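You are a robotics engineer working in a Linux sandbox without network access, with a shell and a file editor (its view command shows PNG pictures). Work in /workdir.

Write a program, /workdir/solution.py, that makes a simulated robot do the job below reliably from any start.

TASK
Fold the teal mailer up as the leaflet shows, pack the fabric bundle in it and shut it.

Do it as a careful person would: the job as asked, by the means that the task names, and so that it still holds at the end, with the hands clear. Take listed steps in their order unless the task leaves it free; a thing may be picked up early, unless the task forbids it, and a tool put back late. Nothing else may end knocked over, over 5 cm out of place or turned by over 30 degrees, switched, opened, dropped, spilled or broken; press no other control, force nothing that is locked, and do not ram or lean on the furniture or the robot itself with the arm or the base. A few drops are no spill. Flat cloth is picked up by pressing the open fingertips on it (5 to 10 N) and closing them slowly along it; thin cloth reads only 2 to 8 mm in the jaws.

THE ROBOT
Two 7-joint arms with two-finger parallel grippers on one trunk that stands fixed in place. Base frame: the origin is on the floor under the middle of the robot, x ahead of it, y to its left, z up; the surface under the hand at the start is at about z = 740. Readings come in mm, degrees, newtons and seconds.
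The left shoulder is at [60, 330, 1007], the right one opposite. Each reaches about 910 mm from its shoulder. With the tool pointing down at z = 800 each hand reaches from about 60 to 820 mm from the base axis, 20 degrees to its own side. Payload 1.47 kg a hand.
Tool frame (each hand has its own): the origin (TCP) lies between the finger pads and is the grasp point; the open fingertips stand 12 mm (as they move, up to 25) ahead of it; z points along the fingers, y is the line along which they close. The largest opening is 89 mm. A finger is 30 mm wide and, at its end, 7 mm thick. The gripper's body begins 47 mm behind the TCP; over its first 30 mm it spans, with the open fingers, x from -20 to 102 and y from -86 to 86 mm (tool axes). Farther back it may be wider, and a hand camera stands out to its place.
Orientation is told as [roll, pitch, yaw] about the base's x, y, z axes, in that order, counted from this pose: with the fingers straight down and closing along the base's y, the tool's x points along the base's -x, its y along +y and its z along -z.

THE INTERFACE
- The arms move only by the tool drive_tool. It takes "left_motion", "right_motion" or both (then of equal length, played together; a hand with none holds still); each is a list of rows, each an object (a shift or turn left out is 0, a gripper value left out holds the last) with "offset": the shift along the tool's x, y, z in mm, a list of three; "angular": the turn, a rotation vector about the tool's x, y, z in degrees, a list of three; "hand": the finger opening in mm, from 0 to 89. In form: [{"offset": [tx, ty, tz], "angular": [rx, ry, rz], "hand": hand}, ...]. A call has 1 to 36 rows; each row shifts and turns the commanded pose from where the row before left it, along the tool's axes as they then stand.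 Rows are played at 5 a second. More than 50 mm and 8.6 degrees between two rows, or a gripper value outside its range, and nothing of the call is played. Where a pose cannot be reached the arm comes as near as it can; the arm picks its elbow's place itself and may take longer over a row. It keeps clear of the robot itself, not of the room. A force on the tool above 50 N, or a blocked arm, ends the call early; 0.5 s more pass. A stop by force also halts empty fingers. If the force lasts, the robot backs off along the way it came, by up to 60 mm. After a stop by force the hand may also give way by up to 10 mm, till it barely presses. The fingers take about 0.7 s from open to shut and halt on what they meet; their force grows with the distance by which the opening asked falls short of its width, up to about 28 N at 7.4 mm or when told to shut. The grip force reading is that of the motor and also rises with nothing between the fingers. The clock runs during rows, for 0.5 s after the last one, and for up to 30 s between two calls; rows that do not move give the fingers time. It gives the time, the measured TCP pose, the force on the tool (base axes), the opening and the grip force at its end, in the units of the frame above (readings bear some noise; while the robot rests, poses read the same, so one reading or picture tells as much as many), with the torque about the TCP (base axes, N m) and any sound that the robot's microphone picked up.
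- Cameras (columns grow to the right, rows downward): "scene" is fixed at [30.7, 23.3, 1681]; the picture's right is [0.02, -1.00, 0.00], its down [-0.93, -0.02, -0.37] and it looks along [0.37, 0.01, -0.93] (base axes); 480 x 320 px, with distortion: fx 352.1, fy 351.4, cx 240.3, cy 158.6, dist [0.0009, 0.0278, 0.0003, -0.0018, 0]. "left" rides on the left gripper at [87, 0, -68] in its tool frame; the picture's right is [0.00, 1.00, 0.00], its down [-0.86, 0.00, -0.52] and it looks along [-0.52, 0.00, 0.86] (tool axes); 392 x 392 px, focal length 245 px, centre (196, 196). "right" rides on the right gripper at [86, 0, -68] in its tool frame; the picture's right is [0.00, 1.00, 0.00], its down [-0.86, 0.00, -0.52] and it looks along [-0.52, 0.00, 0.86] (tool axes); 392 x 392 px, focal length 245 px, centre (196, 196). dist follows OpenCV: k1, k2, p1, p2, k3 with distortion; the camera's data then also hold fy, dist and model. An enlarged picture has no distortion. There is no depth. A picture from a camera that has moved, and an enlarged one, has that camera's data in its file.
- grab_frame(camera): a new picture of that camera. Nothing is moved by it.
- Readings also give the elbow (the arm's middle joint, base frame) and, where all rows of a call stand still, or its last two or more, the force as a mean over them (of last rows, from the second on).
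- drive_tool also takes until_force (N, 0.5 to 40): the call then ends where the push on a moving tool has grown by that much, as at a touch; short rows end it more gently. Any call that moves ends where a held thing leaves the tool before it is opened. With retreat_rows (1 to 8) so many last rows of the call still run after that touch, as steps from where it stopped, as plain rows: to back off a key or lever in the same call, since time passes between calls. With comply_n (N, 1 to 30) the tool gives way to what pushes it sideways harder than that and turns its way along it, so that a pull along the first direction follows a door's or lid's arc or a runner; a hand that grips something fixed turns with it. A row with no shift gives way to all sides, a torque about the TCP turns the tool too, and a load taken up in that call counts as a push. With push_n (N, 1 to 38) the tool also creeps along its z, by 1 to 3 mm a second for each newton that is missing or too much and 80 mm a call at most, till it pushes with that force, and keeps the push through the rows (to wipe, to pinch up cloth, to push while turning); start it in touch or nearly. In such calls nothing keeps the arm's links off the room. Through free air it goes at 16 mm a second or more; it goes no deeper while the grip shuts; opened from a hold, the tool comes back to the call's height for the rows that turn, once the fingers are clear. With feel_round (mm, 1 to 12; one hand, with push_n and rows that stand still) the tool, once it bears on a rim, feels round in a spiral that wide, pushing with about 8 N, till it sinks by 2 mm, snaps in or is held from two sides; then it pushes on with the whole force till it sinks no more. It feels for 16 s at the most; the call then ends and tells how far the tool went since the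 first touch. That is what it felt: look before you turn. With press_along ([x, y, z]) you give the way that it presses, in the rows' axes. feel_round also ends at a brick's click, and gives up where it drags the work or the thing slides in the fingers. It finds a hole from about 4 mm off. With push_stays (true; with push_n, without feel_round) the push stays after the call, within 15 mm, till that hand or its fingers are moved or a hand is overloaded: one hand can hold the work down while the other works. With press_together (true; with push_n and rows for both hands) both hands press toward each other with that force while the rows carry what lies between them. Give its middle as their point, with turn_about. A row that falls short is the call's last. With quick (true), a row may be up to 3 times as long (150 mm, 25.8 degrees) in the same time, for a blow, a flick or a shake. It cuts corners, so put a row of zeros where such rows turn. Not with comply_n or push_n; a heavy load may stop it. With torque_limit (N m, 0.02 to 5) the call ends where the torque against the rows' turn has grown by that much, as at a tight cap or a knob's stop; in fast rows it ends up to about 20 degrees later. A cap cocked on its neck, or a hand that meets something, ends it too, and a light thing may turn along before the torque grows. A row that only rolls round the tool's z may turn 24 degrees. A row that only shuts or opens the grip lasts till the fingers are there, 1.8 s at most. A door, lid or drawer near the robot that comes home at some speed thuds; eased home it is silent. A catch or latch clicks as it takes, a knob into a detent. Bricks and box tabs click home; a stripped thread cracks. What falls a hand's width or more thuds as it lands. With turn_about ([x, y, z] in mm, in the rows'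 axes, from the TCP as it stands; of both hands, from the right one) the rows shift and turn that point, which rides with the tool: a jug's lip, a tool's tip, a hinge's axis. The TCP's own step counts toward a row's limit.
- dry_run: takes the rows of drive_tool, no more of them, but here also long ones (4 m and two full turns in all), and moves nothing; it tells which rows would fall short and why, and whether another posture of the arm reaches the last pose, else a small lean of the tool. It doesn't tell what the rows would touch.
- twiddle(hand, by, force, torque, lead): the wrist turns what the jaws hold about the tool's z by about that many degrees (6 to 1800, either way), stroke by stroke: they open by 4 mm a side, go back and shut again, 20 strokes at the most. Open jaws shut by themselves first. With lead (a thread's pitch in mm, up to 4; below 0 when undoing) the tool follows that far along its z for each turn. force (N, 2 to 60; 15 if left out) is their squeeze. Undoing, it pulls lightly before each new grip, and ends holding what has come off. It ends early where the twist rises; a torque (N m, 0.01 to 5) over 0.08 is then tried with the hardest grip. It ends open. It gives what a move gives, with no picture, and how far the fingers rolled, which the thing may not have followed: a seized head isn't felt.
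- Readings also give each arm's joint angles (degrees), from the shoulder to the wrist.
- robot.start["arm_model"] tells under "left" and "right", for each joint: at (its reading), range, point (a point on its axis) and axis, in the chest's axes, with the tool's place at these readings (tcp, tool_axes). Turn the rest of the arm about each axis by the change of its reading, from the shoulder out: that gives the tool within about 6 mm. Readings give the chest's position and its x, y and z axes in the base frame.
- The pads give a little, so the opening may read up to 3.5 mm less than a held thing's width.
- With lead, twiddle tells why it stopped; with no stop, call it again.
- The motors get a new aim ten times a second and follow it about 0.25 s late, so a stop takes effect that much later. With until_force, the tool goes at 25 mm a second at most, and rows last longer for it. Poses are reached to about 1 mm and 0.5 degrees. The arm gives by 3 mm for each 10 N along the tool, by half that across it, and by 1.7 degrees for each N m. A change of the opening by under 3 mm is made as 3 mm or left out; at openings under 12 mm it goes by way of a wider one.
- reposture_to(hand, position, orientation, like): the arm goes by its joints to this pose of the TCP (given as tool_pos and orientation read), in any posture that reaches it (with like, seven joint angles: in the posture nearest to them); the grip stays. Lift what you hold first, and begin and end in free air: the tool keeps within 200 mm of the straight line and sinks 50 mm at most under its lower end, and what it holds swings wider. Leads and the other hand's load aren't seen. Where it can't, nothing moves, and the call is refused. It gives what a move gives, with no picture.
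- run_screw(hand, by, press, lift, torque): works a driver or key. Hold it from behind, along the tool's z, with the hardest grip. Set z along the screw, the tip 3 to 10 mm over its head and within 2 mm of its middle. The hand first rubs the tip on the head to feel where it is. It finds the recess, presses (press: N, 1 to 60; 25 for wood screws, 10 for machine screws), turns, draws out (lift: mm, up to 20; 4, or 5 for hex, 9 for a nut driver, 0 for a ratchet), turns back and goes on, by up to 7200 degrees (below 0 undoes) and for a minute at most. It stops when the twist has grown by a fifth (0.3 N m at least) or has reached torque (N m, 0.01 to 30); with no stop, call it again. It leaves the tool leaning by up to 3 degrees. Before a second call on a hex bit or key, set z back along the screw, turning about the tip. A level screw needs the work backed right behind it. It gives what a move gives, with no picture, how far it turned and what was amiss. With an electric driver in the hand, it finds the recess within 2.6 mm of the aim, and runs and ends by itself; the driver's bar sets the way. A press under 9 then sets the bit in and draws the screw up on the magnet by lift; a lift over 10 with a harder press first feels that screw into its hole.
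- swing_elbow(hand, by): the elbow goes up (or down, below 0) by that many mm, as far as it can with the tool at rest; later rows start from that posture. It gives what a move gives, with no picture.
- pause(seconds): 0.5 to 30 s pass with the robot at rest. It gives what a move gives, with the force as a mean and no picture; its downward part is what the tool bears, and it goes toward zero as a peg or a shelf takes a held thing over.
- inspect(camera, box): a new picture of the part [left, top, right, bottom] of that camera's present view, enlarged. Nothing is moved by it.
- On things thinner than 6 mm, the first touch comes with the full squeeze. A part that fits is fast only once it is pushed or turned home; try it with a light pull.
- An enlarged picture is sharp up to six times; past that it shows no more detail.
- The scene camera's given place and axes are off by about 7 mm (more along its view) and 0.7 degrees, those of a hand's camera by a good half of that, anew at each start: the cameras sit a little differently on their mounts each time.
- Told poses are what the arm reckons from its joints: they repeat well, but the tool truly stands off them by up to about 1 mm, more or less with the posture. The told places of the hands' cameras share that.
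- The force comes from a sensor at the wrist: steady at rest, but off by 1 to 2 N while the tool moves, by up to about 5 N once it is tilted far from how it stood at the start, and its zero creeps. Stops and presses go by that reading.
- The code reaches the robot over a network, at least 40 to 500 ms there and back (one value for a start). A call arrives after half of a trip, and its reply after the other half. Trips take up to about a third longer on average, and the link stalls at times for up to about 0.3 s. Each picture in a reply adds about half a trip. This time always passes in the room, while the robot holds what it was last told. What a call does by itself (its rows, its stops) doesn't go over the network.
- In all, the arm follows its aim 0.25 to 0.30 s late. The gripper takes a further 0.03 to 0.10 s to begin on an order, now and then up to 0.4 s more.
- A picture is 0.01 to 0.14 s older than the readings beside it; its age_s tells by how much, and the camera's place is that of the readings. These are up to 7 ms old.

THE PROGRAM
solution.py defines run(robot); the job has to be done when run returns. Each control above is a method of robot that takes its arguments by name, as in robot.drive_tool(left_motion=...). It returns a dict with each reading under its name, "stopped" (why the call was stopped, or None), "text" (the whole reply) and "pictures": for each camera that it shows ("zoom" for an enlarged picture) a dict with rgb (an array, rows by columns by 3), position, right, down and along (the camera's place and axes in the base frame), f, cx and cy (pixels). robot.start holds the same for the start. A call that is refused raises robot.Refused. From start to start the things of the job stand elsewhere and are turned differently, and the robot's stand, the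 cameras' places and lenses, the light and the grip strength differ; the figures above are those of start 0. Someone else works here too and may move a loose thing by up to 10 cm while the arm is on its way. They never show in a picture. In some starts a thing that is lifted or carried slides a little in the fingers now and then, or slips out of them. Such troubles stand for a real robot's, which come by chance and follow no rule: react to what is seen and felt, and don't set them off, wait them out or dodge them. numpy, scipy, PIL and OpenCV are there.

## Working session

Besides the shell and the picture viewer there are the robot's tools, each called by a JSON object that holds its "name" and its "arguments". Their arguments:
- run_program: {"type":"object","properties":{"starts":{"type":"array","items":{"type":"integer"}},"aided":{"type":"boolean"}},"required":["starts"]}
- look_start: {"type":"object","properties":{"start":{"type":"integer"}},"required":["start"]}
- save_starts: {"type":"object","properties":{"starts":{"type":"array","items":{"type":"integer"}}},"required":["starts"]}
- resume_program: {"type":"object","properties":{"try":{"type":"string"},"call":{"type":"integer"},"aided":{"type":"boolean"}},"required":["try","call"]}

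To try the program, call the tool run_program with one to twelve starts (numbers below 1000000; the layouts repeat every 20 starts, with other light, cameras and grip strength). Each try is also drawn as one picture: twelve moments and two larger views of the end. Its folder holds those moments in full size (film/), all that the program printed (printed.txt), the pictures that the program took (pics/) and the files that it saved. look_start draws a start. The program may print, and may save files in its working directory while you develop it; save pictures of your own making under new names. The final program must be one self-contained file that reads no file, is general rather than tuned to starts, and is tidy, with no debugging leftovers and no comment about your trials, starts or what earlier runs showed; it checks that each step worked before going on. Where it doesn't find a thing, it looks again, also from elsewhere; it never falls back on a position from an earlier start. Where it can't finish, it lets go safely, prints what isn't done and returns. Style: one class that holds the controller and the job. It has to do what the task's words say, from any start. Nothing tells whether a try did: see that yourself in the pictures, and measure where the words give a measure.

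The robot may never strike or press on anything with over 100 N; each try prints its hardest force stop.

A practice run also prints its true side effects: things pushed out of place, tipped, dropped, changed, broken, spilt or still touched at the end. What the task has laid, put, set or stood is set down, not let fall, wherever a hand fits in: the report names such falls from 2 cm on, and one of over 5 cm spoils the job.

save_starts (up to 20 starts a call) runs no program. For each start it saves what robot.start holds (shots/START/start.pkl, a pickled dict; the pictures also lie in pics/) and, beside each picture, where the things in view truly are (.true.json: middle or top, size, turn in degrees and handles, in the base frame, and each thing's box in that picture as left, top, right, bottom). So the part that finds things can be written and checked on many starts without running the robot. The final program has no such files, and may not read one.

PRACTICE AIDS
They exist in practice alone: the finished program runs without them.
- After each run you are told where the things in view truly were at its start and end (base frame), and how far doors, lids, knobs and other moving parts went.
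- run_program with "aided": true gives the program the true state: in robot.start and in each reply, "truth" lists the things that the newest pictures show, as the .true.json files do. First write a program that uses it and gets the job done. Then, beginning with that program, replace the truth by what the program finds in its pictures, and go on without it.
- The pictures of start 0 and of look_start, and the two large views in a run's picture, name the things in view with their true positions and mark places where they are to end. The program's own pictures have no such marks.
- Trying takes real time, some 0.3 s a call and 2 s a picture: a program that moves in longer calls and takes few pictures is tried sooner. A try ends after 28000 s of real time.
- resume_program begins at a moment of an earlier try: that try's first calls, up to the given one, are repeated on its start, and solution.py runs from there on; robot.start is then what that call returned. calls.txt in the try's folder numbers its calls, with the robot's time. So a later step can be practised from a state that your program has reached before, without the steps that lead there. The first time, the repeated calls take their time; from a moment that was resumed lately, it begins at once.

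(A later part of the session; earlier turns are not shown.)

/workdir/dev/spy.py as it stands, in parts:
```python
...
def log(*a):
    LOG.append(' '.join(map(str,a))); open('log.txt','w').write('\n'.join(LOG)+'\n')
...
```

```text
truly, parts that move: teal mailer right back ear turns from 90 (shut) to 0 (open) degrees: 0 at the start, -60.4 to 119.7 on the way, 89.4 at the end; teal mailer right inner wall turns from 90 (shut) to 0 (open) degrees: 0 at the start, 0 to 109.4 on the way, 90.6 at the end; teal mailer right lid wing turns from 90 (shut) to 0 (open) degrees: 0 at the start, 0 to 88.6 on the way, 88.6 at the end; teal mailer right wall top turns from 90 (shut) to 0 (open) degrees: 0 at the start, -0.4 to 98.8 on the way, 88.5 at the end; teal mailer right outer wall turns from 90 (shut) to 0 (open) degrees: 0 at the start, -0.6 to 90.6 on the way, 89.4 at the end; teal mailer left back ear turns from 90 (shut) to 0 (open) degrees: 0 at the start, -60.4 to 118.4 on the way, 89.4 at the end; teal mailer left lid wing turns from 90 (shut) to 0 (open) degrees: 0 at the start, 0 to 88.6 on the way, 88.6 at the end; teal mailer left outer wall turns from 90 (shut) to 0 (open) degrees: 0 at the start, 0 to 90.6 on the way, 89.4 at the end
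Trouble while trying to shut the lid: stopped in row 10 (left hand): the force on the tool passed its limit at 54 N (the readings are from after the stop); the commanded pose is now the measured one
The mailer is folded, packed and shut.

start 25: the program ran to its end; ended at 602 s after 257 calls; force stops 0; side effects: none; picture: runs/061_start25/film.png
truly, at the start (base frame, mm): teal mailer middle [333.0, 139.0, 741.0], turned -100.0 degrees; fabric bundle middle [367.0, -167.0, 755.0], turned 56.0 degrees; teal mailer inside top [337.0, 139.0, 743.0], turned -100.0 degrees; teal mailer right lid wing middle [468.0, 6.0, 741.0], turned to 0.0 degrees (shut 90.0, open 0.0); teal mailer right back ear middle [388.0, 5.0, 741.0], turned to 0.0 degrees (shut 90.0, open 0.0); teal mailer left inner wall middle [363.0, 317.0, 741.0], turned to 0.0 degrees (shut 90.0, open 0.0); teal mailer right inner wall middle [304.0, -38.0, 741.0], turned to 0.0 degrees (shut 90.0, open 0.0); teal mailer left wall top middle [359.0, 291.0, 741.0], turned to 0.0 degrees (shut 90.0, open 0.0); teal mailer left back ear middle [429.0, 248.0, 741.0], turned to 0.0 degrees (shut 90.0, open 0.0); teal mailer right wall top middle [308.0, -12.0, 741.0], turned to 0.0 degrees (shut 90.0, open 0.0); teal mailer left outer wall middle [354.0, 265.0, 741.0], turned to 0.0 degrees (shut 90.0, open 0.0); teal mailer right outer wall middle [312.0, 14.0, 741.0], turned to 0.0 degrees (shut 90.0, open 0.0); teal mailer left lid wing middle [504.0, 221.0, 741.0], turned to 0.0 degrees (shut 90.0, open 0.0); teal mailer lid middle [485.0, 114.0, 741.0], turned to -0.0 degrees (shut 90.0, open 0.0); teal mailer left front ear middle [279.0, 273.0, 741.0], turned to -0.0 degrees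 (shut 90.0, open 0.0); teal mailer tuck flap middle [556.0, 102.0, 741.0], turned to -0.0 degrees (shut 90.0, open 0.0)
truly, at the end (base frame, mm): teal mailer middle [363.0, -1.0, 741.0], turned -89.0 degrees; fabric bundle middle [521.0, -256.0, 755.0], turned 56.0 degrees; teal mailer inside top [367.0, -1.0, 743.0], turned -89.0 degrees; teal mailer tuck flap middle [415.0, -1.0, 913.0], turned to 0.9 degrees (shut 90.0, open 0.0); teal mailer left lid wing middle [415.0, 108.0, 843.0], turned to 0.1 degrees (shut 90.0, open 0.0); teal mailer right lid wing middle [417.0, -109.0, 843.0], turned to 0.1 degrees (shut 90.0, open 0.0); teal mailer lid middle [416.0, -1.0, 841.0], turned to 0.8 degrees (shut 90.0, open 0.0); teal mailer left inner wall middle [361.0, 141.0, 777.0], turned to 69.7 degrees (shut 90.0, open 0.0); teal mailer left front ear middle [329.0, 104.0, 765.0], turned to 74.8 degrees (shut 90.0, open 0.0); teal mailer right front ear middle [331.0, -106.0, 765.0], turned to 79.6 degrees (shut 90.0, open 0.0); teal mailer left back ear middle [392.0, 103.0, 764.0], turned to 80.8 degrees (shut 90.0, open 0.0); teal mailer left wall top middle [361.0, 150.0, 755.0], turned to 37.6 degrees (shut 90.0, open 0.0); teal mailer right back ear middle [395.0, -104.0, 764.0], turned to 81.2 degrees (shut 90.0, open 0.0); teal mailer left outer wall middle [361.0, 125.0, 747.0], turned to 12.9 degrees (shut 90.0, open 0.0); teal mailer front wall middle [307.0, -2.0, 765.0], turned to 86.5 degrees (shut 90.0, open 0.0); teal mailer right outer wall middle [364.0, -128.0, 742.0], turned to 0.0 degrees (shut 90.0, open 0.0)
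truly, parts that move: teal mailer right lid wing turns from 90 (shut) to 0 (open) degrees: 0 at the start, 0 to 0.2 on the way, 0.1 at the end; teal mailer right back ear turns from 90 (shut) to 0 (open) degrees: 0 at the start, -56.4 to 115.8 on the way, 81.2 at the end; teal mailer left inner wall turns from 90 (shut) to 0 (open) degrees: 0 at the start, 0 to 121.3 on the way, 69.7 at the end; teal mailer right inner wall turns from 90 (shut) to 0 (open) degrees: 0 at the start, 0 to 0.5 on the way, 0.3 at the end; teal mailer left wall top turns from 90 (shut) to 0 (open) degrees: 0 at the start, 0 to 69.8 on the way, 37.6 at the end; teal mailer left back ear turns from 90 (shut) to 0 (open) degrees: 0 at the start, -56.4 to 120.5 on the way, 80.8 at the end; teal mailer right wall top turns from 90 (shut) to 0 (open) degrees: 0 at the start, -0.4 to 0 on the way, -0.1 at the end; teal mailer left outer wall turns from 90 (shut) to 0 (open) degrees: 0 at the start, 0 to 90.2 on the way, 12.9 at the end
Trouble while trying to roll the left wall in: the fingers meet nothing to push on
Not done: roll the left wall in, and all that follows it (four tries did not do it).

start 26: the program ran to its end; ended at 410 s after 171 calls; force stops 0; side effects: none; picture: runs/061_start26/film.png
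truly, at the start (base frame, mm): teal mailer middle [442.0, 117.0, 741.0], turned -90.0 degrees; fabric bundle middle [401.0, -162.0, 755.0], turned 103.0 degrees; teal mailer inside top [446.0, 117.0, 743.0], turned -90.0 degrees; teal mailer left outer wall middle [442.0, 244.0, 741.0], turned to 0.0 degrees (shut 90.0, open 0.0); teal mailer left back ear middle [518.0, 240.0, 741.0], turned to 0.0 degrees (shut 90.0, open 0.0); teal mailer left wall top middle [442.0, 271.0, 741.0], turned to 0.0 degrees (shut 90.0, open 0.0); teal mailer left inner wall middle [442.0, 297.0, 741.0], turned to 0.0 degrees (shut 90.0, open 0.0); teal mailer left front ear middle [366.0, 241.0, 741.0], turned to -0.0 degrees (shut 90.0, open 0.0); teal mailer back wall middle [519.0, 117.0, 741.0], turned to -0.0 degrees (shut 90.0, open 0.0); teal mailer left lid wing middle [597.0, 225.0, 741.0], turned to 0.0 degrees (shut 90.0, open 0.0); teal mailer front wall middle [364.0, 117.0, 741.0], turned to 0.0 degrees (shut 90.0, open 0.0); teal mailer lid middle [595.0, 117.0, 741.0], turned to -0.0 degrees (shut 90.0, open 0.0); teal mailer right inner wall middle [441.0, -63.0, 741.0], turned to 0.0 degrees (shut 90.0, open 0.0); teal mailer right wall top middle [441.0, -37.0, 741.0], turned to 0.0 degrees (shut 90.0, open 0.0); teal mailer tuck flap middle [667.0, 116.0, 741.0], turned to -0.0 degrees (shut 90.0, open 0.0); teal mailer right front ear middle [365.0, -6.0, 741.0], turned to -0.0 degrees (shut 90.0, open 0.0)
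truly, at the end (base frame, mm): teal mailer middle [366.0, -1.0, 741.0], turned -90.0 degrees; fabric bundle middle [520.0, -256.0, 755.0], turned 103.0 degrees; teal mailer inside top [370.0, -1.0, 743.0], turned -90.0 degrees; teal mailer tuck flap middle [411.0, -1.0, 913.0], turned to 1.0 degrees (shut 90.0, open 0.0); teal mailer right lid wing middle [415.0, -109.0, 842.0], turned to 0.1 degrees (shut 90.0, open 0.0); teal mailer left lid wing middle [415.0, 108.0, 842.0], turned to 0.1 degrees (shut 90.0, open 0.0); teal mailer lid middle [415.0, -1.0, 841.0], turned to 0.9 degrees (shut 90.0, open 0.0); teal mailer left front ear middle [333.0, 103.0, 765.0], turned to 79.9 degrees (shut 90.0, open 0.0); teal mailer right back ear middle [396.0, -104.0, 763.0], turned to 81.7 degrees (shut 90.0, open 0.0); teal mailer left back ear middle [396.0, 103.0, 763.0], turned to 80.7 degrees (shut 90.0, open 0.0); teal mailer left outer wall middle [366.0, 126.0, 742.0], turned to 0.0 degrees (shut 90.0, open 0.0); teal mailer front wall middle [310.0, -1.0, 765.0], turned to 86.6 degrees (shut 90.0, open 0.0); teal mailer left wall top middle [366.0, 153.0, 742.0], turned to 0.0 degrees (shut 90.0, open 0.0); teal mailer back wall middle [419.0, -1.0, 765.0], turned to 92.2 degrees (shut 90.0, open 0.0); teal mailer left inner wall middle [366.0, 180.0, 742.0], turned to -0.0 degrees (shut 90.0, open 0.0); teal mailer right front ear middle [333.0, -104.0, 765.0], turned to 80.4 degrees (shut 90.0, open 0.0)
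truly, parts that move: teal mailer left outer wall turns from 90 (shut) to 0 (open) degrees: 0 at the start, 0 to 1.9 on the way, 0 at the end; teal mailer left back ear turns from 90 (shut) to 0 (open) degrees: 0 at the start, -64.3 to 118.6 on the way, 80.7 at the end; teal mailer left wall top turns from 90 (shut) to 0 (open) degrees: 0 at the start, 0 to 0 on the way, 0 at the end; teal mailer left inner wall turns from 90 (shut) to 0 (open) degrees: 0 at the start, 0 to 0 on the way, -0 at the end; teal mailer left front ear turns from 90 (shut) to 0 (open) degrees: -0 at the start, -67.2 to 150.4 on the way, 79.9 at the end; teal mailer back wall turns from 90 (shut) to 0 (open) degrees: -0 at the start, -0 to 159.6 on the way, 92.2 at the end; teal mailer left lid wing turns from 90 (shut) to 0 (open) degrees: 0 at the start, 0 to 0.1 on the way, 0.1 at the end; teal mailer front wall turns from 90 (shut) to 0 (open) degrees: 0 at the start, -0.1 to 157.7 on the way, 86.6 at the end
Not done: square the walls, and all that follows it (four tries did not do it).

start 27: the program ran to its end; ended at 879 s after 354 calls; force stops 0; side effects: none; picture: runs/061_start27/film.png
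truly, at the start (base frame, mm): teal mailer middle [320.0, 79.0, 741.0], turned -83.0 degrees; fabric bundle middle [471.0, -246.0, 755.0], turned -4.0 degrees; teal mailer inside top [324.0, 80.0, 743.0], turned -83.0 degrees; teal mailer left back ear middle [381.0, 211.0, 741.0], turned to 0.0 degrees (shut 90.0, open 0.0); teal mailer left lid wing middle [461.0, 206.0, 741.0], turned to 0.0 degrees (shut 90.0, open 0.0); teal mailer left outer wall middle [304.0, 205.0, 741.0], turned to 0.0 degrees (shut 90.0, open 0.0); teal mailer back wall middle [397.0, 89.0, 741.0], turned to -0.0 degrees (shut 90.0, open 0.0); teal mailer lid middle [472.0, 98.0, 741.0], turned to -0.0 degrees (shut 90.0, open 0.0); teal mailer left wall top middle [301.0, 232.0, 741.0], turned to 0.0 degrees (shut 90.0, open 0.0); teal mailer left inner wall middle [298.0, 258.0, 741.0], turned to 0.0 degrees (shut 90.0, open 0.0); teal mailer tuck flap middle [544.0, 107.0, 741.0], turned to -0.0 degrees (shut 90.0, open 0.0); teal mailer right inner wall middle [343.0, -99.0, 741.0], turned to 0.0 degrees (shut 90.0, open 0.0); teal mailer right wall top middle [339.0, -73.0, 741.0], turned to 0.0 degrees (shut 90.0, open 0.0); teal mailer right back ear middle [411.0, -33.0, 741.0], turned to 0.0 degrees (shut 90.0, open 0.0); teal mailer left front ear middle [229.0, 192.0, 741.0], turned to -0.0 degrees (shut 90.0, open 0.0); teal mailer right outer wall middle [336.0, -47.0, 741.0], turned to 0.0 degrees (shut 90.0, open 0.0)
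truly, at the end (base frame, mm): teal mailer middle [348.0, -7.0, 741.0], turned -88.0 degrees; teal mailer left lid wing middle [344.0, 86.0, 806.0], turned to 89.1 degrees (shut 90.0, open 0.0); teal mailer tuck flap middle [300.0, -9.0, 861.0], turned to -5.7 degrees (shut 90.0, open 0.0); teal mailer left wall top middle [344.0, 94.0, 789.0], turned to 86.8 degrees (shut 90.0, open 0.0); teal mailer lid middle [358.0, -6.0, 819.0], turned to 53.7 degrees (shut 90.0, open 0.0); teal mailer right lid wing middle [350.0, -99.0, 806.0], turned to 89.2 degrees (shut 90.0, open 0.0); teal mailer right wall top middle [352.0, -107.0, 789.0], turned to 88.5 degrees (shut 90.0, open 0.0); teal mailer left outer wall middle [344.0, 97.0, 765.0], turned to 89.4 degrees (shut 90.0, open 0.0); teal mailer right outer wall middle [352.0, -110.0, 765.0], turned to 89.4 degrees (shut 90.0, open 0.0); teal mailer back wall middle [401.0, -5.0, 765.0], turned to 91.4 degrees (shut 90.0, open 0.0); teal mailer front wall middle [294.0, -9.0, 765.0], turned to 89.7 degrees (shut 90.0, open 0.0); leaflet middle [734.0, 186.0, 873.0], turned -72.0 degrees
truly, parts that move: teal mailer left back ear turns from 90 (shut) to 0 (open) degrees: 0 at the start, -57.2 to 122 on the way, 89.4 at the end; teal mailer left lid wing turns from 90 (shut) to 0 (open) degrees: 0 at the start, 0 to 89.3 on the way, 89.1 at the end; teal mailer left outer wall turns from 90 (shut) to 0 (open) degrees: 0 at the start, -0.1 to 90.6 on the way, 89.4 at the end; teal mailer back wall turns from 90 (shut) to 0 (open) degrees: -0 at the start, -0 to 157.4 on the way, 91.4 at the end; teal mailer lid turns from 90 (shut) to 0 (open) degrees: -0 at the start, -19.8 to 88.3 on the way, 53.7 at the end; teal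 mailer left wall top turns from 90 (shut) to 0 (open) degrees: 0 at the start, 0 to 88.3 on the way, 86.8 at the end; teal mailer left inner wall turns from 90 (shut) to 0 (open) degrees: 0 at the start, 0 to 109.8 on the way, 92.3 at the end; teal mailer tuck flap turns from 90 (shut) to 0 (open) degrees: -0 at the start, -43.1 to 50.2 on the way, -5.7 at the end
Not done: shut the lid, and all that follows it (four tries did not do it).

start 28: the program ran to its end; ended at 771 s after 309 calls; force stops 0; side effects: none; picture: runs/061_start28/film.png
truly, at the start (base frame, mm): teal mailer middle [331.0, 24.0, 741.0], turned -66.0 degrees; fabric bundle middle [541.0, -98.0, 755.0], turned 131.0 degrees; teal mailer inside top [335.0, 25.0, 743.0], turned -66.0 degrees; teal mailer lid middle [471.0, 87.0, 741.0], turned to -0.0 degrees (shut 90.0, open 0.0); teal mailer left lid wing middle [428.0, 186.0, 741.0], turned to 0.0 degrees (shut 90.0, open 0.0); teal mailer back wall middle [402.0, 56.0, 741.0], turned to -0.0 degrees (shut 90.0, open 0.0); teal mailer tuck flap middle [537.0, 116.0, 741.0], turned to -0.0 degrees (shut 90.0, open 0.0); teal mailer left back ear middle [350.0, 167.0, 741.0], turned to 0.0 degrees (shut 90.0, open 0.0); teal mailer right inner wall middle [405.0, -141.0, 741.0], turned to 0.0 degrees (shut 90.0, open 0.0); teal mailer right wall top middle [394.0, -117.0, 741.0], turned to 0.0 degrees (shut 90.0, open 0.0); teal mailer right lid wing middle [517.0, -12.0, 741.0], turned to 0.0 degrees (shut 90.0, open 0.0); teal mailer left outer wall middle [279.0, 140.0, 741.0], turned to 0.0 degrees (shut 90.0, open 0.0); teal mailer right outer wall middle [383.0, -92.0, 741.0], turned to 0.0 degrees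 (shut 90.0, open 0.0); teal mailer left wall top middle [268.0, 164.0, 741.0], turned to 0.0 degrees (shut 90.0, open 0.0); teal mailer right back ear middle [451.0, -57.0, 741.0], turned to 0.0 degrees (shut 90.0, open 0.0); teal mailer right front ear middle [312.0, -120.0, 741.0], turned to -0.0 degrees (shut 90.0, open 0.0)
truly, at the end (base frame, mm): teal mailer inside top [370.0, 1.0, 743.0], turned -88.0 degrees; teal mailer left wall top middle [363.0, 101.0, 789.0], turned to 82.2 degrees (shut 90.0, open 0.0); teal mailer right wall top middle [369.0, -100.0, 789.0], turned to 90.1 degrees (shut 90.0, open 0.0); teal mailer left lid wing middle [362.0, 93.0, 769.0], turned to 88.6 degrees (shut 90.0, open 0.0); teal mailer left inner wall middle [363.0, 97.0, 766.0], turned to 96.9 degrees (shut 90.0, open 0.0); teal mailer left outer wall middle [362.0, 104.0, 765.0], turned to 89.4 degrees (shut 90.0, open 0.0); teal mailer lid middle [366.0, 0.0, 786.0], turned to 90.9 degrees (shut 90.0, open 0.0); teal mailer right lid wing middle [368.0, -91.0, 769.0], turned to 91.0 degrees (shut 90.0, open 0.0); teal mailer right outer wall middle [369.0, -103.0, 765.0], turned to 89.4 degrees (shut 90.0, open 0.0); teal mailer right inner wall middle [369.0, -96.0, 765.0], turned to 89.0 degrees (shut 90.0, open 0.0); teal mailer back wall middle [419.0, 2.0, 765.0], turned to 91.6 degrees (shut 90.0, open 0.0); teal mailer front wall middle [311.0, -1.0, 765.0], turned to 88.9 degrees (shut 90.0, open 0.0); leaflet middle [717.0, 206.0, 873.0], turned -95.0 degrees
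truly, parts that move: teal mailer lid turns from 90 (shut) to 0 (open) degrees: -0 at the start, -18.1 to 90.9 on the way, 90.9 at the end; teal mailer left lid wing turns from 90 (shut) to 0 (open) degrees: 0 at the start, 0 to 88.6 on the way, 88.6 at the end; teal mailer back wall turns from 90 (shut) to 0 (open) degrees: -0 at the start, -0 to 159.6 on the way, 91.6 at the end; teal mailer tuck flap turns from 90 (shut) to 0 (open) degrees: -0 at the start, -0 to 111.8 on the way, 88.5 at the end; teal mailer left back ear turns from 90 (shut) to 0 (open) degrees: 0 at the start, -64.4 to 118.2 on the way, 89.4 at the end; teal mailer right inner wall turns from 90 (shut) to 0 (open) degrees: 0 at the start, 0 to 109.2 on the way, 89 at the end; teal mailer right wall top turns from 90 (shut) to 0 (open) degrees: 0 at the start, -0.4 to 91.5 on the way, 90.1 at the end; teal mailer right lid wing turns from 90 (shut) to 0 (open) degrees: 0 at the start, 0 to 91.1 on the way, 91 at the end
The mailer is folded, packed and shut.

start 29: the program ran to its end; ended at 777 s after 302 calls; force stops 0; side effects: none; picture: runs/061_start29/film.png
truly, at the start (base frame, mm): teal mailer middle [334.0, 140.0, 741.0], turned -72.0 degrees; fabric bundle middle [457.0, -162.0, 755.0], turned -6.0 degrees; teal mailer inside top [338.0, 142.0, 743.0], turned -72.0 degrees; teal mailer right inner wall middle [388.0, -31.0, 741.0], turned to 0.0 degrees (shut 90.0, open 0.0); teal mailer right wall top middle [380.0, -6.0, 741.0], turned to 0.0 degrees (shut 90.0, open 0.0); teal mailer right outer wall middle [372.0, 19.0, 741.0], turned to 0.0 degrees (shut 90.0, open 0.0); teal mailer left back ear middle [370.0, 281.0, 741.0], turned to 0.0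 degrees (shut 90.0, open 0.0); teal mailer right back ear middle [444.0, 46.0, 741.0], turned to 0.0 degrees (shut 90.0, open 0.0); teal mailer left outer wall middle [296.0, 261.0, 741.0], turned to 0.0 degrees (shut 90.0, open 0.0); teal mailer left wall top middle [288.0, 287.0, 741.0], turned to 0.0 degrees (shut 90.0, open 0.0); teal mailer left lid wing middle [449.0, 291.0, 741.0], turned to 0.0 degrees (shut 90.0, open 0.0); teal mailer left inner wall middle [280.0, 312.0, 741.0], turned to 0.0 degrees (shut 90.0, open 0.0); teal mailer right front ear middle [299.0, 0.0, 741.0], turned to -0.0 degrees (shut 90.0, open 0.0); teal mailer back wall middle [408.0, 164.0, 741.0], turned to -0.0 degrees (shut 90.0, open 0.0); teal mailer left front ear middle [224.0, 235.0, 741.0], turned to -0.0 degrees (shut 90.0, open 0.0); teal mailer right lid wing middle [515.0, 83.0, 741.0], turned to 0.0 degrees (shut 90.0, open 0.0)
truly, at the end (base frame, mm): teal mailer inside top [369.0, 0.0, 743.0], turned -89.0 degrees; teal mailer left wall top middle [363.0, 100.0, 789.0], turned to 85.3 degrees (shut 90.0, open 0.0); teal mailer left lid wing middle [363.0, 92.0, 769.0], turned to 88.6 degrees (shut 90.0, open 0.0); teal mailer right wall top middle [367.0, -101.0, 789.0], turned to 86.1 degrees (shut 90.0, open 0.0); teal mailer left inner wall middle [363.0, 96.0, 766.0], turned to 93.8 degrees (shut 90.0, open 0.0); teal mailer left outer wall middle [363.0, 103.0, 765.0], turned to 89.4 degrees (shut 90.0, open 0.0); teal mailer lid middle [365.0, -1.0, 786.0], turned to 90.9 degrees (shut 90.0, open 0.0); teal mailer right lid wing middle [366.0, -93.0, 769.0], turned to 88.6 degrees (shut 90.0, open 0.0); teal mailer right inner wall middle [367.0, -97.0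, 766.0], turned to 93.0 degrees (shut 90.0, open 0.0); teal mailer right outer wall middle [367.0, -104.0, 765.0], turned to 89.4 degrees (shut 90.0, open 0.0); teal mailer back wall middle [418.0, 0.0, 765.0], turned to 91.6 degrees (shut 90.0, open 0.0); teal mailer front wall middle [311.0, -1.0, 765.0], turned to 88.9 degrees (shut 90.0, open 0.0); teal mailer tuck flap middle [314.0, -2.0, 764.0], turned to 88.6 degrees (shut 90.0, open 0.0); leaflet middle [709.0, 73.0, 873.0], turned -101.0 degrees
truly, parts that move: teal mailer right inner wall turns from 90 (shut) to 0 (open) degrees: 0 at the start, 0 to 109.6 on the way, 93 at the end; teal mailer right wall top turns from 90 (shut) to 0 (open) degrees: 0 at the start, -0.5 to 86.8 on the way, 86.1 at the end; teal mailer right outer wall turns from 90 (shut) to 0 (open) degrees: 0 at the start, -0.7 to 90.6 on the way, 89.4 at the end; teal mailer left back ear turns from 90 (shut) to 0 (open) degrees: 0 at the start, -62.6 to 120.2 on the way, 89.4 at the end; teal mailer right back ear turns from 90 (shut) to 0 (open) degrees: 0 at the start, -62.6 to 120.3 on the way, 89.4 at the end; teal mailer left outer wall turns from 90 (shut) to 0 (open) degrees: 0 at the start, 0 to 90.6 on the way, 89.4 at the end; teal mailer left wall top turns from 90 (shut) to 0 (open) degrees: 0 at the start, 0 to 86 on the way, 85.3 at the end; teal mailer left lid wing turns from 90 (shut) to 0 (open) degrees: 0 at the start, 0 to 88.6 on the way, 88.6 at the end
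The mailer is folded, packed and shut.

start 30: the program ran to its end; ended at 401 s after 169 calls; force stops 0; side effects: none; picture: runs/061_start30/film.png
truly, at the start (base frame, mm): teal mailer middle [294.0, 185.0, 741.0], turned -101.0 degrees; fabric bundle middle [368.0, -117.0, 755.0], turned 174.0 degrees; teal mailer inside top [298.0, 184.0, 743.0], turned -101.0 degrees; teal mailer left back ear middle [393.0, 291.0, 741.0], turned to 0.0 degrees (shut 90.0, open 0.0); teal mailer left lid wing middle [467.0, 261.0, 741.0], turned to 0.0 degrees (shut 90.0, open 0.0); teal mailer left inner wall middle [329.0, 362.0, 741.0], turned to 0.0 degrees (shut 90.0, open 0.0); teal mailer left wall top middle [324.0, 336.0, 741.0], turned to 0.0 degrees (shut 90.0, open 0.0); teal mailer left outer wall middle [319.0, 309.0, 741.0], turned to 0.0 degrees (shut 90.0, open 0.0); teal mailer back wall middle [370.0, 170.0, 741.0], turned to -0.0 degrees (shut 90.0, open 0.0); teal mailer left front ear middle [243.0, 321.0, 741.0], turned to -0.0 degrees (shut 90.0, open 0.0); teal mailer right lid wing middle [424.0, 48.0, 741.0], turned to 0.0 degrees (shut 90.0, open 0.0); teal mailer lid middle [444.0, 155.0, 741.0], turned to -0.0 degrees (shut 90.0, open 0.0); teal mailer right back ear middle [344.0, 49.0, 741.0], turned to 0.0 degrees (shut 90.0, open 0.0); teal mailer tuck flap middle [515.0, 140.0, 741.0], turned to -0.0 degrees (shut 90.0, open 0.0); leaflet middle [710.0, 122.0, 873.0], turned -85.0 degrees; teal mailer front wall middle [218.0, 200.0, 741.0], turned to 0.0 degrees (shut 90.0, open 0.0)
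truly, at the end (base frame, mm): teal mailer middle [365.0, 1.0, 741.0], turned -90.0 degrees; fabric bundle middle [519.0, -255.0, 755.0], turned 173.0 degrees; teal mailer inside top [369.0, 1.0, 743.0], turned -90.0 degrees; teal mailer tuck flap middle [410.0, 1.0, 913.0], turned to 1.1 degrees (shut 90.0, open 0.0); teal mailer right lid wing middle [414.0, -108.0, 842.0], turned to 0.0 degrees (shut 90.0, open 0.0); teal mailer left lid wing middle [414.0, 110.0, 842.0], turned to 0.0 degrees (shut 90.0, open 0.0); teal mailer lid middle [414.0, 1.0, 841.0], turned to 0.9 degrees (shut 90.0, open 0.0); teal mailer left front ear middle [333.0, 105.0, 765.0], turned to 79.1 degrees (shut 90.0, open 0.0); teal mailer right back ear middle [395.0, -102.0, 763.0], turned to 82.1 degrees (shut 90.0, open 0.0); teal mailer left back ear middle [395.0, 104.0, 763.0], turned to 81.9 degrees (shut 90.0, open 0.0); teal mailer left outer wall middle [365.0, 128.0, 742.0], turned to 0.0 degrees (shut 90.0, open 0.0); teal mailer front wall middle [310.0, 1.0, 765.0], turned to 87.4 degrees (shut 90.0, open 0.0); teal mailer left wall top middle [365.0, 155.0, 742.0], turned to 0.2 degrees (shut 90.0, open 0.0); teal mailer left inner wall middle [365.0, 181.0, 742.0], turned to -0.0 degrees (shut 90.0, open 0.0); teal mailer back wall middle [418.0, 1.0, 765.0], turned to 92.5 degrees (shut 90.0, open 0.0); teal mailer right front ear middle [333.0, -103.0, 765.0], turned to 80.1 degrees (shut 90.0, open 0.0)
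truly, parts that move: teal mailer left back ear turns from 90 (shut) to 0 (open) degrees: 0 at the start, -75.9 to 122.8 on the way, 81.9 at the end; teal mailer left lid wing turns from 90 (shut) to 0 (open) degrees: 0 at the start, 0 to 0.1 on the way, 0 at the end; teal mailer left inner wall turns from 90 (shut) to 0 (open) degrees: 0 at the start, 0 to 0 on the way, -0 at the end; teal mailer left wall top turns from 90 (shut) to 0 (open) degrees: 0 at the start, 0 to 0.3 on the way, 0.2 at the end; teal mailer left outer wall turns from 90 (shut) to 0 (open) degrees: 0 at the start, 0 to 1.4 on the way, 0 at the end; teal mailer back wall turns from 90 (shut) to 0 (open) degrees: -0 at the start, -0 to 162.1 on the way, 92.5 at the end; teal mailer left front ear turns from 90 (shut) to 0 (open) degrees: -0 at the start, -72.1 to 149.2 on the way, 79.1 at the end; teal mailer right lid wing turns from 90 (shut) to 0 (open) degrees: 0 at the start, 0 to 0.1 on the way, 0 at the end
Not done: square the walls, and all that follows it (four tries did not do it).

start 31: the program ran to its end; ended at 779 s after 292 calls; force stops 0; side effects: none; picture: runs/061_start31/film.png
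truly, at the start (base frame, mm): teal mailer middle [336.0, 136.0, 741.0], turned -104.0 degrees; fabric bundle middle [509.0, -288.0, 755.0], turned -32.0 degrees; teal mailer inside top [340.0, 136.0, 743.0], turned -104.0 degrees; teal mailer left back ear middle [440.0, 237.0, 741.0], turned to 0.0 degrees (shut 90.0, open 0.0); teal mailer right lid wing middle [460.0, -7.0, 741.0], turned to 0.0 degrees (shut 90.0, open 0.0); teal mailer left lid wing middle [513.0, 204.0, 741.0], turned to 0.0 degrees (shut 90.0, open 0.0); teal mailer right back ear middle [380.0, -2.0, 741.0], turned to 0.0 degrees (shut 90.0, open 0.0); teal mailer left outer wall middle [367.0, 260.0, 741.0], turned to 0.0 degrees (shut 90.0, open 0.0); teal mailer left wall top middle [374.0, 286.0, 741.0], turned to 0.0 degrees (shut 90.0, open 0.0); teal mailer left inner wall middle [380.0, 311.0, 741.0], turned to 0.0 degrees (shut 90.0, open 0.0); teal mailer back wall middle [411.0, 118.0, 741.0], turned to -0.0 degrees (shut 90.0, open 0.0); teal mailer right inner wall middle [292.0, -38.0, 741.0], turned to 0.0 degrees (shut 90.0, open 0.0); teal mailer lid middle [485.0, 99.0, 741.0], turned to -0.0 degrees (shut 90.0, open 0.0); teal mailer right wall top middle [299.0, -13.0, 741.0], turned to 0.0 degrees (shut 90.0, open 0.0); leaflet middle [713.0, 170.0, 873.0], turned -81.0 degrees; teal mailer right outer wall middle [305.0, 13.0, 741.0], turned to 0.0 degrees (shut 90.0, open 0.0)
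truly, at the end (base frame, mm): teal mailer inside top [374.0, -4.0, 743.0], turned -90.0 degrees; teal mailer left wall top middle [371.0, 96.0, 789.0], turned to 89.0 degrees (shut 90.0, open 0.0); teal mailer left lid wing middle [370.0, 88.0, 769.0], turned to 88.6 degrees (shut 90.0, open 0.0); teal mailer right wall top middle [370.0, -104.0, 789.0], turned to 87.8 degrees (shut 90.0, open 0.0); teal mailer left outer wall middle [371.0, 99.0, 765.0], turned to 89.4 degrees (shut 90.0, open 0.0); teal mailer left inner wall middle [371.0, 92.0, 766.0], turned to 90.1 degrees (shut 90.0, open 0.0); teal mailer lid middle [370.0, -4.0, 786.0], turned to 90.9 degrees (shut 90.0, open 0.0); teal mailer right lid wing middle [369.0, -96.0, 769.0], turned to 88.6 degrees (shut 90.0, open 0.0); teal mailer right outer wall middle [370.0, -108.0, 765.0], turned to 89.4 degrees (shut 90.0, open 0.0); teal mailer right inner wall middle [370.0, -101.0, 766.0], turned to 91.3 degrees (shut 90.0, open 0.0); teal mailer back wall middle [424.0, -4.0, 765.0], turned to 91.6 degrees (shut 90.0, open 0.0); teal mailer front wall middle [316.0, -4.0, 765.0], turned to 88.9 degrees (shut 90.0, open 0.0); teal mailer tuck flap middle [319.0, -4.0, 764.0], turned to 88.5 degrees (shut 90.0, open 0.0); leaflet middle [713.0, 170.0, 873.0], turned -81.0 degrees
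truly, parts that move: teal mailer left back ear turns from 90 (shut) to 0 (open) degrees: 0 at the start, -68.3 to 122.7 on the way, 89.4 at the end; teal mailer right lid wing turns from 90 (shut) to 0 (open) degrees: 0 at the start, 0 to 88.6 on the way, 88.6 at the end; teal mailer left lid wing turns from 90 (shut) to 0 (open) degrees: 0 at the start, 0 to 88.6 on the way, 88.6 at the end; teal mailer right back ear turns from 90 (shut) to 0 (open) degrees: 0 at the start, -68.3 to 119.1 on the way, 89.4 at the end; teal mailer left outer wall turns from 90 (shut) to 0 (open) degrees: 0 at the start, 0 to 90.6 on the way, 89.4 at the end; teal mailer left wall top turns from 90 (shut) to 0 (open) degrees: 0 at the start, 0 to 90.6 on the way, 89 at the end; teal mailer left inner wall turns from 90 (shut) to 0 (open) degrees: 0 at the start, 0 to 109.4 on the way, 90.1 at the end; teal mailer back wall turns from 90 (shut) to 0 (open) degrees: -0 at the start, -0 to 160.6 on the way, 91.6 at the end
The mailer is folded, packed and shut.
```

```bash
cd /workdir; cat > sv.sh <<'E'
#!/bin/bash
# sv.sh RUN [pattern]: survey lines, compact
grep -E '^#|STOP|!!' /workdir/runs/$1/log.txt | grep -E "${2:-.}" | sed -E 's/ +/ /g; s/\[ /[/g; s/; the commanded.*//; s/stopped in //; s/\(the readings.*//; s/ t[0-9]+ / /; s/ (the|in)( |:)/\2/g; s/match /m/; s/place //; s/ (L|R)(FE|BE|OW)=(8[0-9]|90)( |$)/\4/g; s/ (L|R)(FE|BE|OW)=(8[0-9]|90)( |$)/\4/g' | cut -c1-${W:-190}
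E
chmod +x sv.sh; for s in 26 30; do echo == $s; ./sv.sh 061_start$s 'ears|square|carry'; done; echo == 25; ./sv.sh 061_start25 'square|left wall|STOP|!!'; for s in 23 27 24 20 28 29 31; do echo == $s; ./sv.sh 061_start$s 'edge|pack|shut'; done
```

```text
== 26
#8 call 112 carry mailer out: [366.3 1.8 0. ] err [-0.7 0.8 0. ] m0.95 FW=86 BW=92 LFE=-32 LBE=-33 RBE=-34
#9 call 124 fold right ears: [366.6 1.8 0. ] err [-0.4 0.5 -0. ] m0.91 FW=80 LFE=-32 RFE=80(-3) RBE=82(-3)
#10 call 140 fold left ears: [366.9 2.2 0. ] err [-0.1 0.8 0. ] m0.92 RFE=80(-3) RBE=82(-3)
#11 call 150 square walls: [364.1 0.6 -0.1] err [-0.9 0.6 -0.1] m0.91 FW=87(-11) BW=92 RFE=80(-3) RBE=82(-3)
#12 call 157 square walls: [364.5 0.5 0.1] err [-0.5 0.5 0.1] m0.91 FW=87(-11) BW=92 RFE=80(-3) RBE=82(-3)
#13 call 164 square walls: [364.6 -0.2 0.1] err [-1.4 0.8 0.1] m0.91 FW=87(-11) BW=92 RFE=80(-3) RBE=82(-3)
#14 call 171 square walls: [364.8 0.3 0.1] err [-1.2 1.1 0.1] m0.92 FW=87(-11) BW=92 RFE=80(-3) RBE=82(-3)
== 30
#8 call 107 carry mailer out: [364.7 -0.4 0. ] err [-1.3 -1.2 0. ] m0.95 FW=87 BW=94 LFE=-34 LBE=-37 RBE=-37
#9 call 120 fold right ears: [365.4 -0.6 0.1] err [-0.6 -0.8 0.1] m0.84 FW=80 LFE=-34
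#10 call 138 fold left ears: [363.9 -0.8 0.1] err [-1.7 -1.2 0.4] m0.86 LFE=79(-3) LBE=82(-3)
#11 call 148 square walls: [364.3 0.5 -0. ] err [-0.7 -0.7 -0. ] m0.92 FW=87(-11) BW=92 LFE=79(-3) LBE=82(-3)
#12 call 155 square walls: [364.3 0.5 -0.1] err [-0.7 -0.7 -0.1] m0.89 FW=87(-10) BW=92 LFE=79(-3) LBE=82(-3)
#13 call 162 square walls: [364.6 0.9 0. ] err [-0.4 -1.1 0. ] m0.92 FW=87(-11) BW=92 LFE=79(-3) LBE=82(-3)
#14 call 169 square walls: [364.7 0.2 0. ] err [-0.3 -0.7 0. ] m0.91 FW=87(-11) BW=92 LFE=79(-3) LBE=82(-3)
== 25
#11 call 148 square walls: [366. 1.1 -0.4] err [0.1 -0.3 -0.2] m0.94 FW=87 BW=91 LFE=77
#12 call 170 raise left wall: [366.5 0.8 -0.4] err [0.8 -0.1 -0.1] m0.91 FW=82 LFE=77 LOW=43(-3) LWT=6(+5) LIW=12
 STOP row 36 (left hand): held thing left tool
#13 call 190 roll left wall: [366.7 1. -0.3] err [0.9 -0.4 0. ] m0.95 FW=86 LBE=83(+6) LOW=51 LWT=38(+5) LIW=64(-5)
#14 call 215 roll left wall: [364.7 -2.7 -0.1] err [0.4 -0.9 0.1] m0.65 FW=80(+6) LFE=60(+29) LBE=83(+6) LOW=23(+36) LWT=34(+3) LIW=59(-44)
#15 call 236 roll left wall: [363.5 -2. 0.5] err [0.3 -0.6 0.2] m0.85 FW=87 LFE=74(+15) LBE=82(+7) LOW=15(+13) LWT=38(+6) LIW=64(-51)
#16 call 257 roll left wall: [363. -1.6 0.8] err [0.2 -0.3 0. ] m0.80 FW=86 LFE=75(+14) LBE=81(+8) LOW=13(+45) LWT=38 LIW=70(-57)
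== 23
# edge 181.3 [4.6 -0. -4.3 -0.2 -0.1 0.1 0.2 0.3] [-1.6 4.9 -15.4 0. 0.3 -0.1 -0.2 -0.3]
#20 call 282 pack bundle: [369.9 1. -0. ] err [-0.1 0. -0. ] m0.85 FW=90 BW=89 L=-17(+5) T=38(-4) LW=89 LWT=80(+8) LIW=99(-10) RW=88(-5) RWT=87 RIW=92(-3)
#21 call 302 shut lid: [371. 1.5 -0.5] err [0.2 -0.1 -0.2] m0.97 FW=91 BW=91 L=53 T=34 LW=89 LWT=80(+8) LIW=99(-10) RW=88(-5) RWT=87 RIW=92(-3)
#22 call 319 shut lid: [363.7 2.4 -1. ] err [-0.1 0. -0.2] m0.96 FW=91 BW=91 L=53 T=37 LW=89 LWT=80(+9) LIW=99(-10) RW=88(-5) RWT=87 RIW=92(-3)
#23 call 336 shut lid: [355.6 3.3 -1.8] err [-0.4 -0.1 -0.2] m0.96 FW=91 BW=91 L=53 T=40 LW=89 LWT=80(+9) LIW=100(-10) RW=88(-5) RWT=87 RIW=92(-3)
#24 call 352 shut lid: [347.5 3.6 -1.7] err [-0.3 0.2 -0.3] m0.96 FW=91 BW=91 L=53 T=40 LW=88 LWT=79(+9) LIW=100(-11) RW=88(-5) RWT=87 RIW=92(-4)
== 27
# edge 235.3 [5.1 -0.3 -8.5 -0.1 0.1 0. -0.8 0.5] [-4. -1.9 8.7 0. 0.1 0.1 0.8 -0.5]
#20 call 289 pack bundle: [371. -0.5 1.6] err [2. 0.5 0.5] m0.82 FW=90 BW=89 L=-17(+3) T=38(-7) LW=89 LOW=89(-3) LWT=87 LIW=92(-3) RW=89(-5) RWT=89 RIW=90
#21 call 306 shut lid: [364.4 -3.7 1.9] err [0.4 0.3 0.2] m0.93 FW=90 BW=91 L=51 T=-6(-5) LW=89 LOW=89(-3) LWT=87 LIW=92(-3) RW=89(-5) RWT=89
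#22 call 322 shut lid: [358.2 -3.9 1.7] err [0.2 0.3 0. ] m0.94 FW=90 BW=91 L=53 T=-6(-5) LW=89 LOW=89(-3) LWT=87 LIW=92(-3) RW=89(-5) RWT=89
#23 call 337 shut lid: [352.7 -5.8 1.9] err [0.5 0.2 -0.1] m0.93 FW=90 BW=91 L=53 T=-6(-5) LW=89 LOW=89(-3) LWT=87 LIW=92(-3) RW=89(-5) RWT=89
#24 call 354 shut lid: [348.2 -6.4 2.2] err [0.2 0.4 -0. ] m0.94 FW=90 BW=91 L=54 T=-6(-5) LW=89 LOW=89(-3) LWT=87 LIW=92(-3) RW=89(-5) RWT=88
== 24
# edge 233.6 [2.3 -0.8 -2.4 0.1 -0.3 -0.1 0.4 1.4] [-6.3 0.1 -3.7 0.2 -0.2 0.2 -0.4 -1.4]
#20 call 286 pack bundle: [367.5 1.6 1. ] err [-0.5 1.2 -0. ] m0.87 FW=90 BW=89 L=-17(+3) T=38(-5) LW=88 LWT=86 LIW=93(-4) RW=88(-5) RWT=91(-3) RIW=88
#21 call 307 shut lid: [314.5 0.1 -0.4] err [-1.3 1.7 -0.1] m0.96 FW=89 BW=89 L=27 T=56 LW=88 LWT=86(+3) LIW=93(-4) RW=88(-5) RWT=89 RIW=91
#22 call 325 shut lid: [310.2 0.2 -0.5] err [-1. 1.8 -0.2] m0.97 FW=89 BW=92 L=91 T=88 LW=89 LWT=86(+3) LIW=93(-4) RW=89(-5) RWT=88 RIW=91
== 20
# edge 181.4 [-0.8 3.3 -4.1 -0.5 -0.5 0.2 1. 1. ] [0.7 -1. -2.7 0. -0.1 0.3 -1. -1. ]
#20 call 289 pack bundle: [371. 1.1 0.3] err [1.2 0.7 -0. ] m0.82 FW=90 BW=89 L=-17 T=39 LW=88(-3) LWT=83(+6) LIW=96(-7) RW=89(-5) RWT=89 RIW=90
#21 call 309 shut lid: [367.7 -0.6 0.2] err [-0.5 1. -0.1] m0.92 FW=89 BW=92 L=91 T=88 LW=89(-3) LWT=83(+6) LIW=96(-7) RW=89(-5) RWT=89 RIW=90
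== 28
# edge 181.2 [2.5 -2.5 -11.7 0.2 0. -0.2 0.9 1.4] [1.9 0.8 -3.4 0.3 0.1 -0.2 -0.9 -1.4]
#20 call 289 pack bundle: [367.3 4. 2.2] err [0.1 2. 0.2] m0.91 FW=90 BW=89 L=-16 T=38 LW=87(-3) LWT=82(+6) LIW=97(-8) RW=91(-3) RWT=90 RIW=89
#21 call 309 shut lid: [364.6 1.9 1.9] err [-1.2 1.5 0. ] m0.98 FW=89 BW=92 L=91 T=88 LW=89(-5) LWT=82(+6) LIW=97(-8) RW=91(-3) RWT=90 RIW=89
== 29
# edge 181.4 [-3.2 0.8 -1.1 -0.1 -0. 0.1 0.8 1.2] [5.1 -0.3 -4.4 -0.3 0.1 -0.1 -0.8 -1.2]
#20 call 282 pack bundle: [367.5 2. 0.9] err [0.3 1. 0. ] m0.86 FW=90 BW=89 L=-17 T=38 LW=88 LWT=85(+3) LIW=94(-5) RW=89(-3) RWT=86(+3) RIW=93(-4)
#21 call 302 shut lid: [364.2 0.3 0.8] err [-0.8 0.9 -0.2] m0.98 FW=89 BW=92 L=91 T=89 LW=89 LWT=85(+3) LIW=94(-5) RW=89(-3) RWT=86(+3) RIW=93(-4)
== 31
# edge 184.4 [-4.9 0.7 -1.9 0.2 0.1 0.2 -0.6 1. ] [1.3 3.8 -6.6 -0.2 -0.2 0. 0.6 -1. ]
#19 call 272 pack bundle: [372.1 -2.8 0.1] err [2.1 -0.6 0.1] m0.88 FW=90 BW=89 L=-17 T=38(-3) LW=88 LWT=89 LIW=90 RW=87(-4) RWT=88 RIW=91
#20 call 292 shut lid: [371.1 -4.5 -0.3] err [0.9 -0.5 -0.1] m0.98 FW=89 BW=92 L=91 T=88 LW=89 LWT=89 LIW=90 RW=89(-6) RWT=88 RIW=91
```

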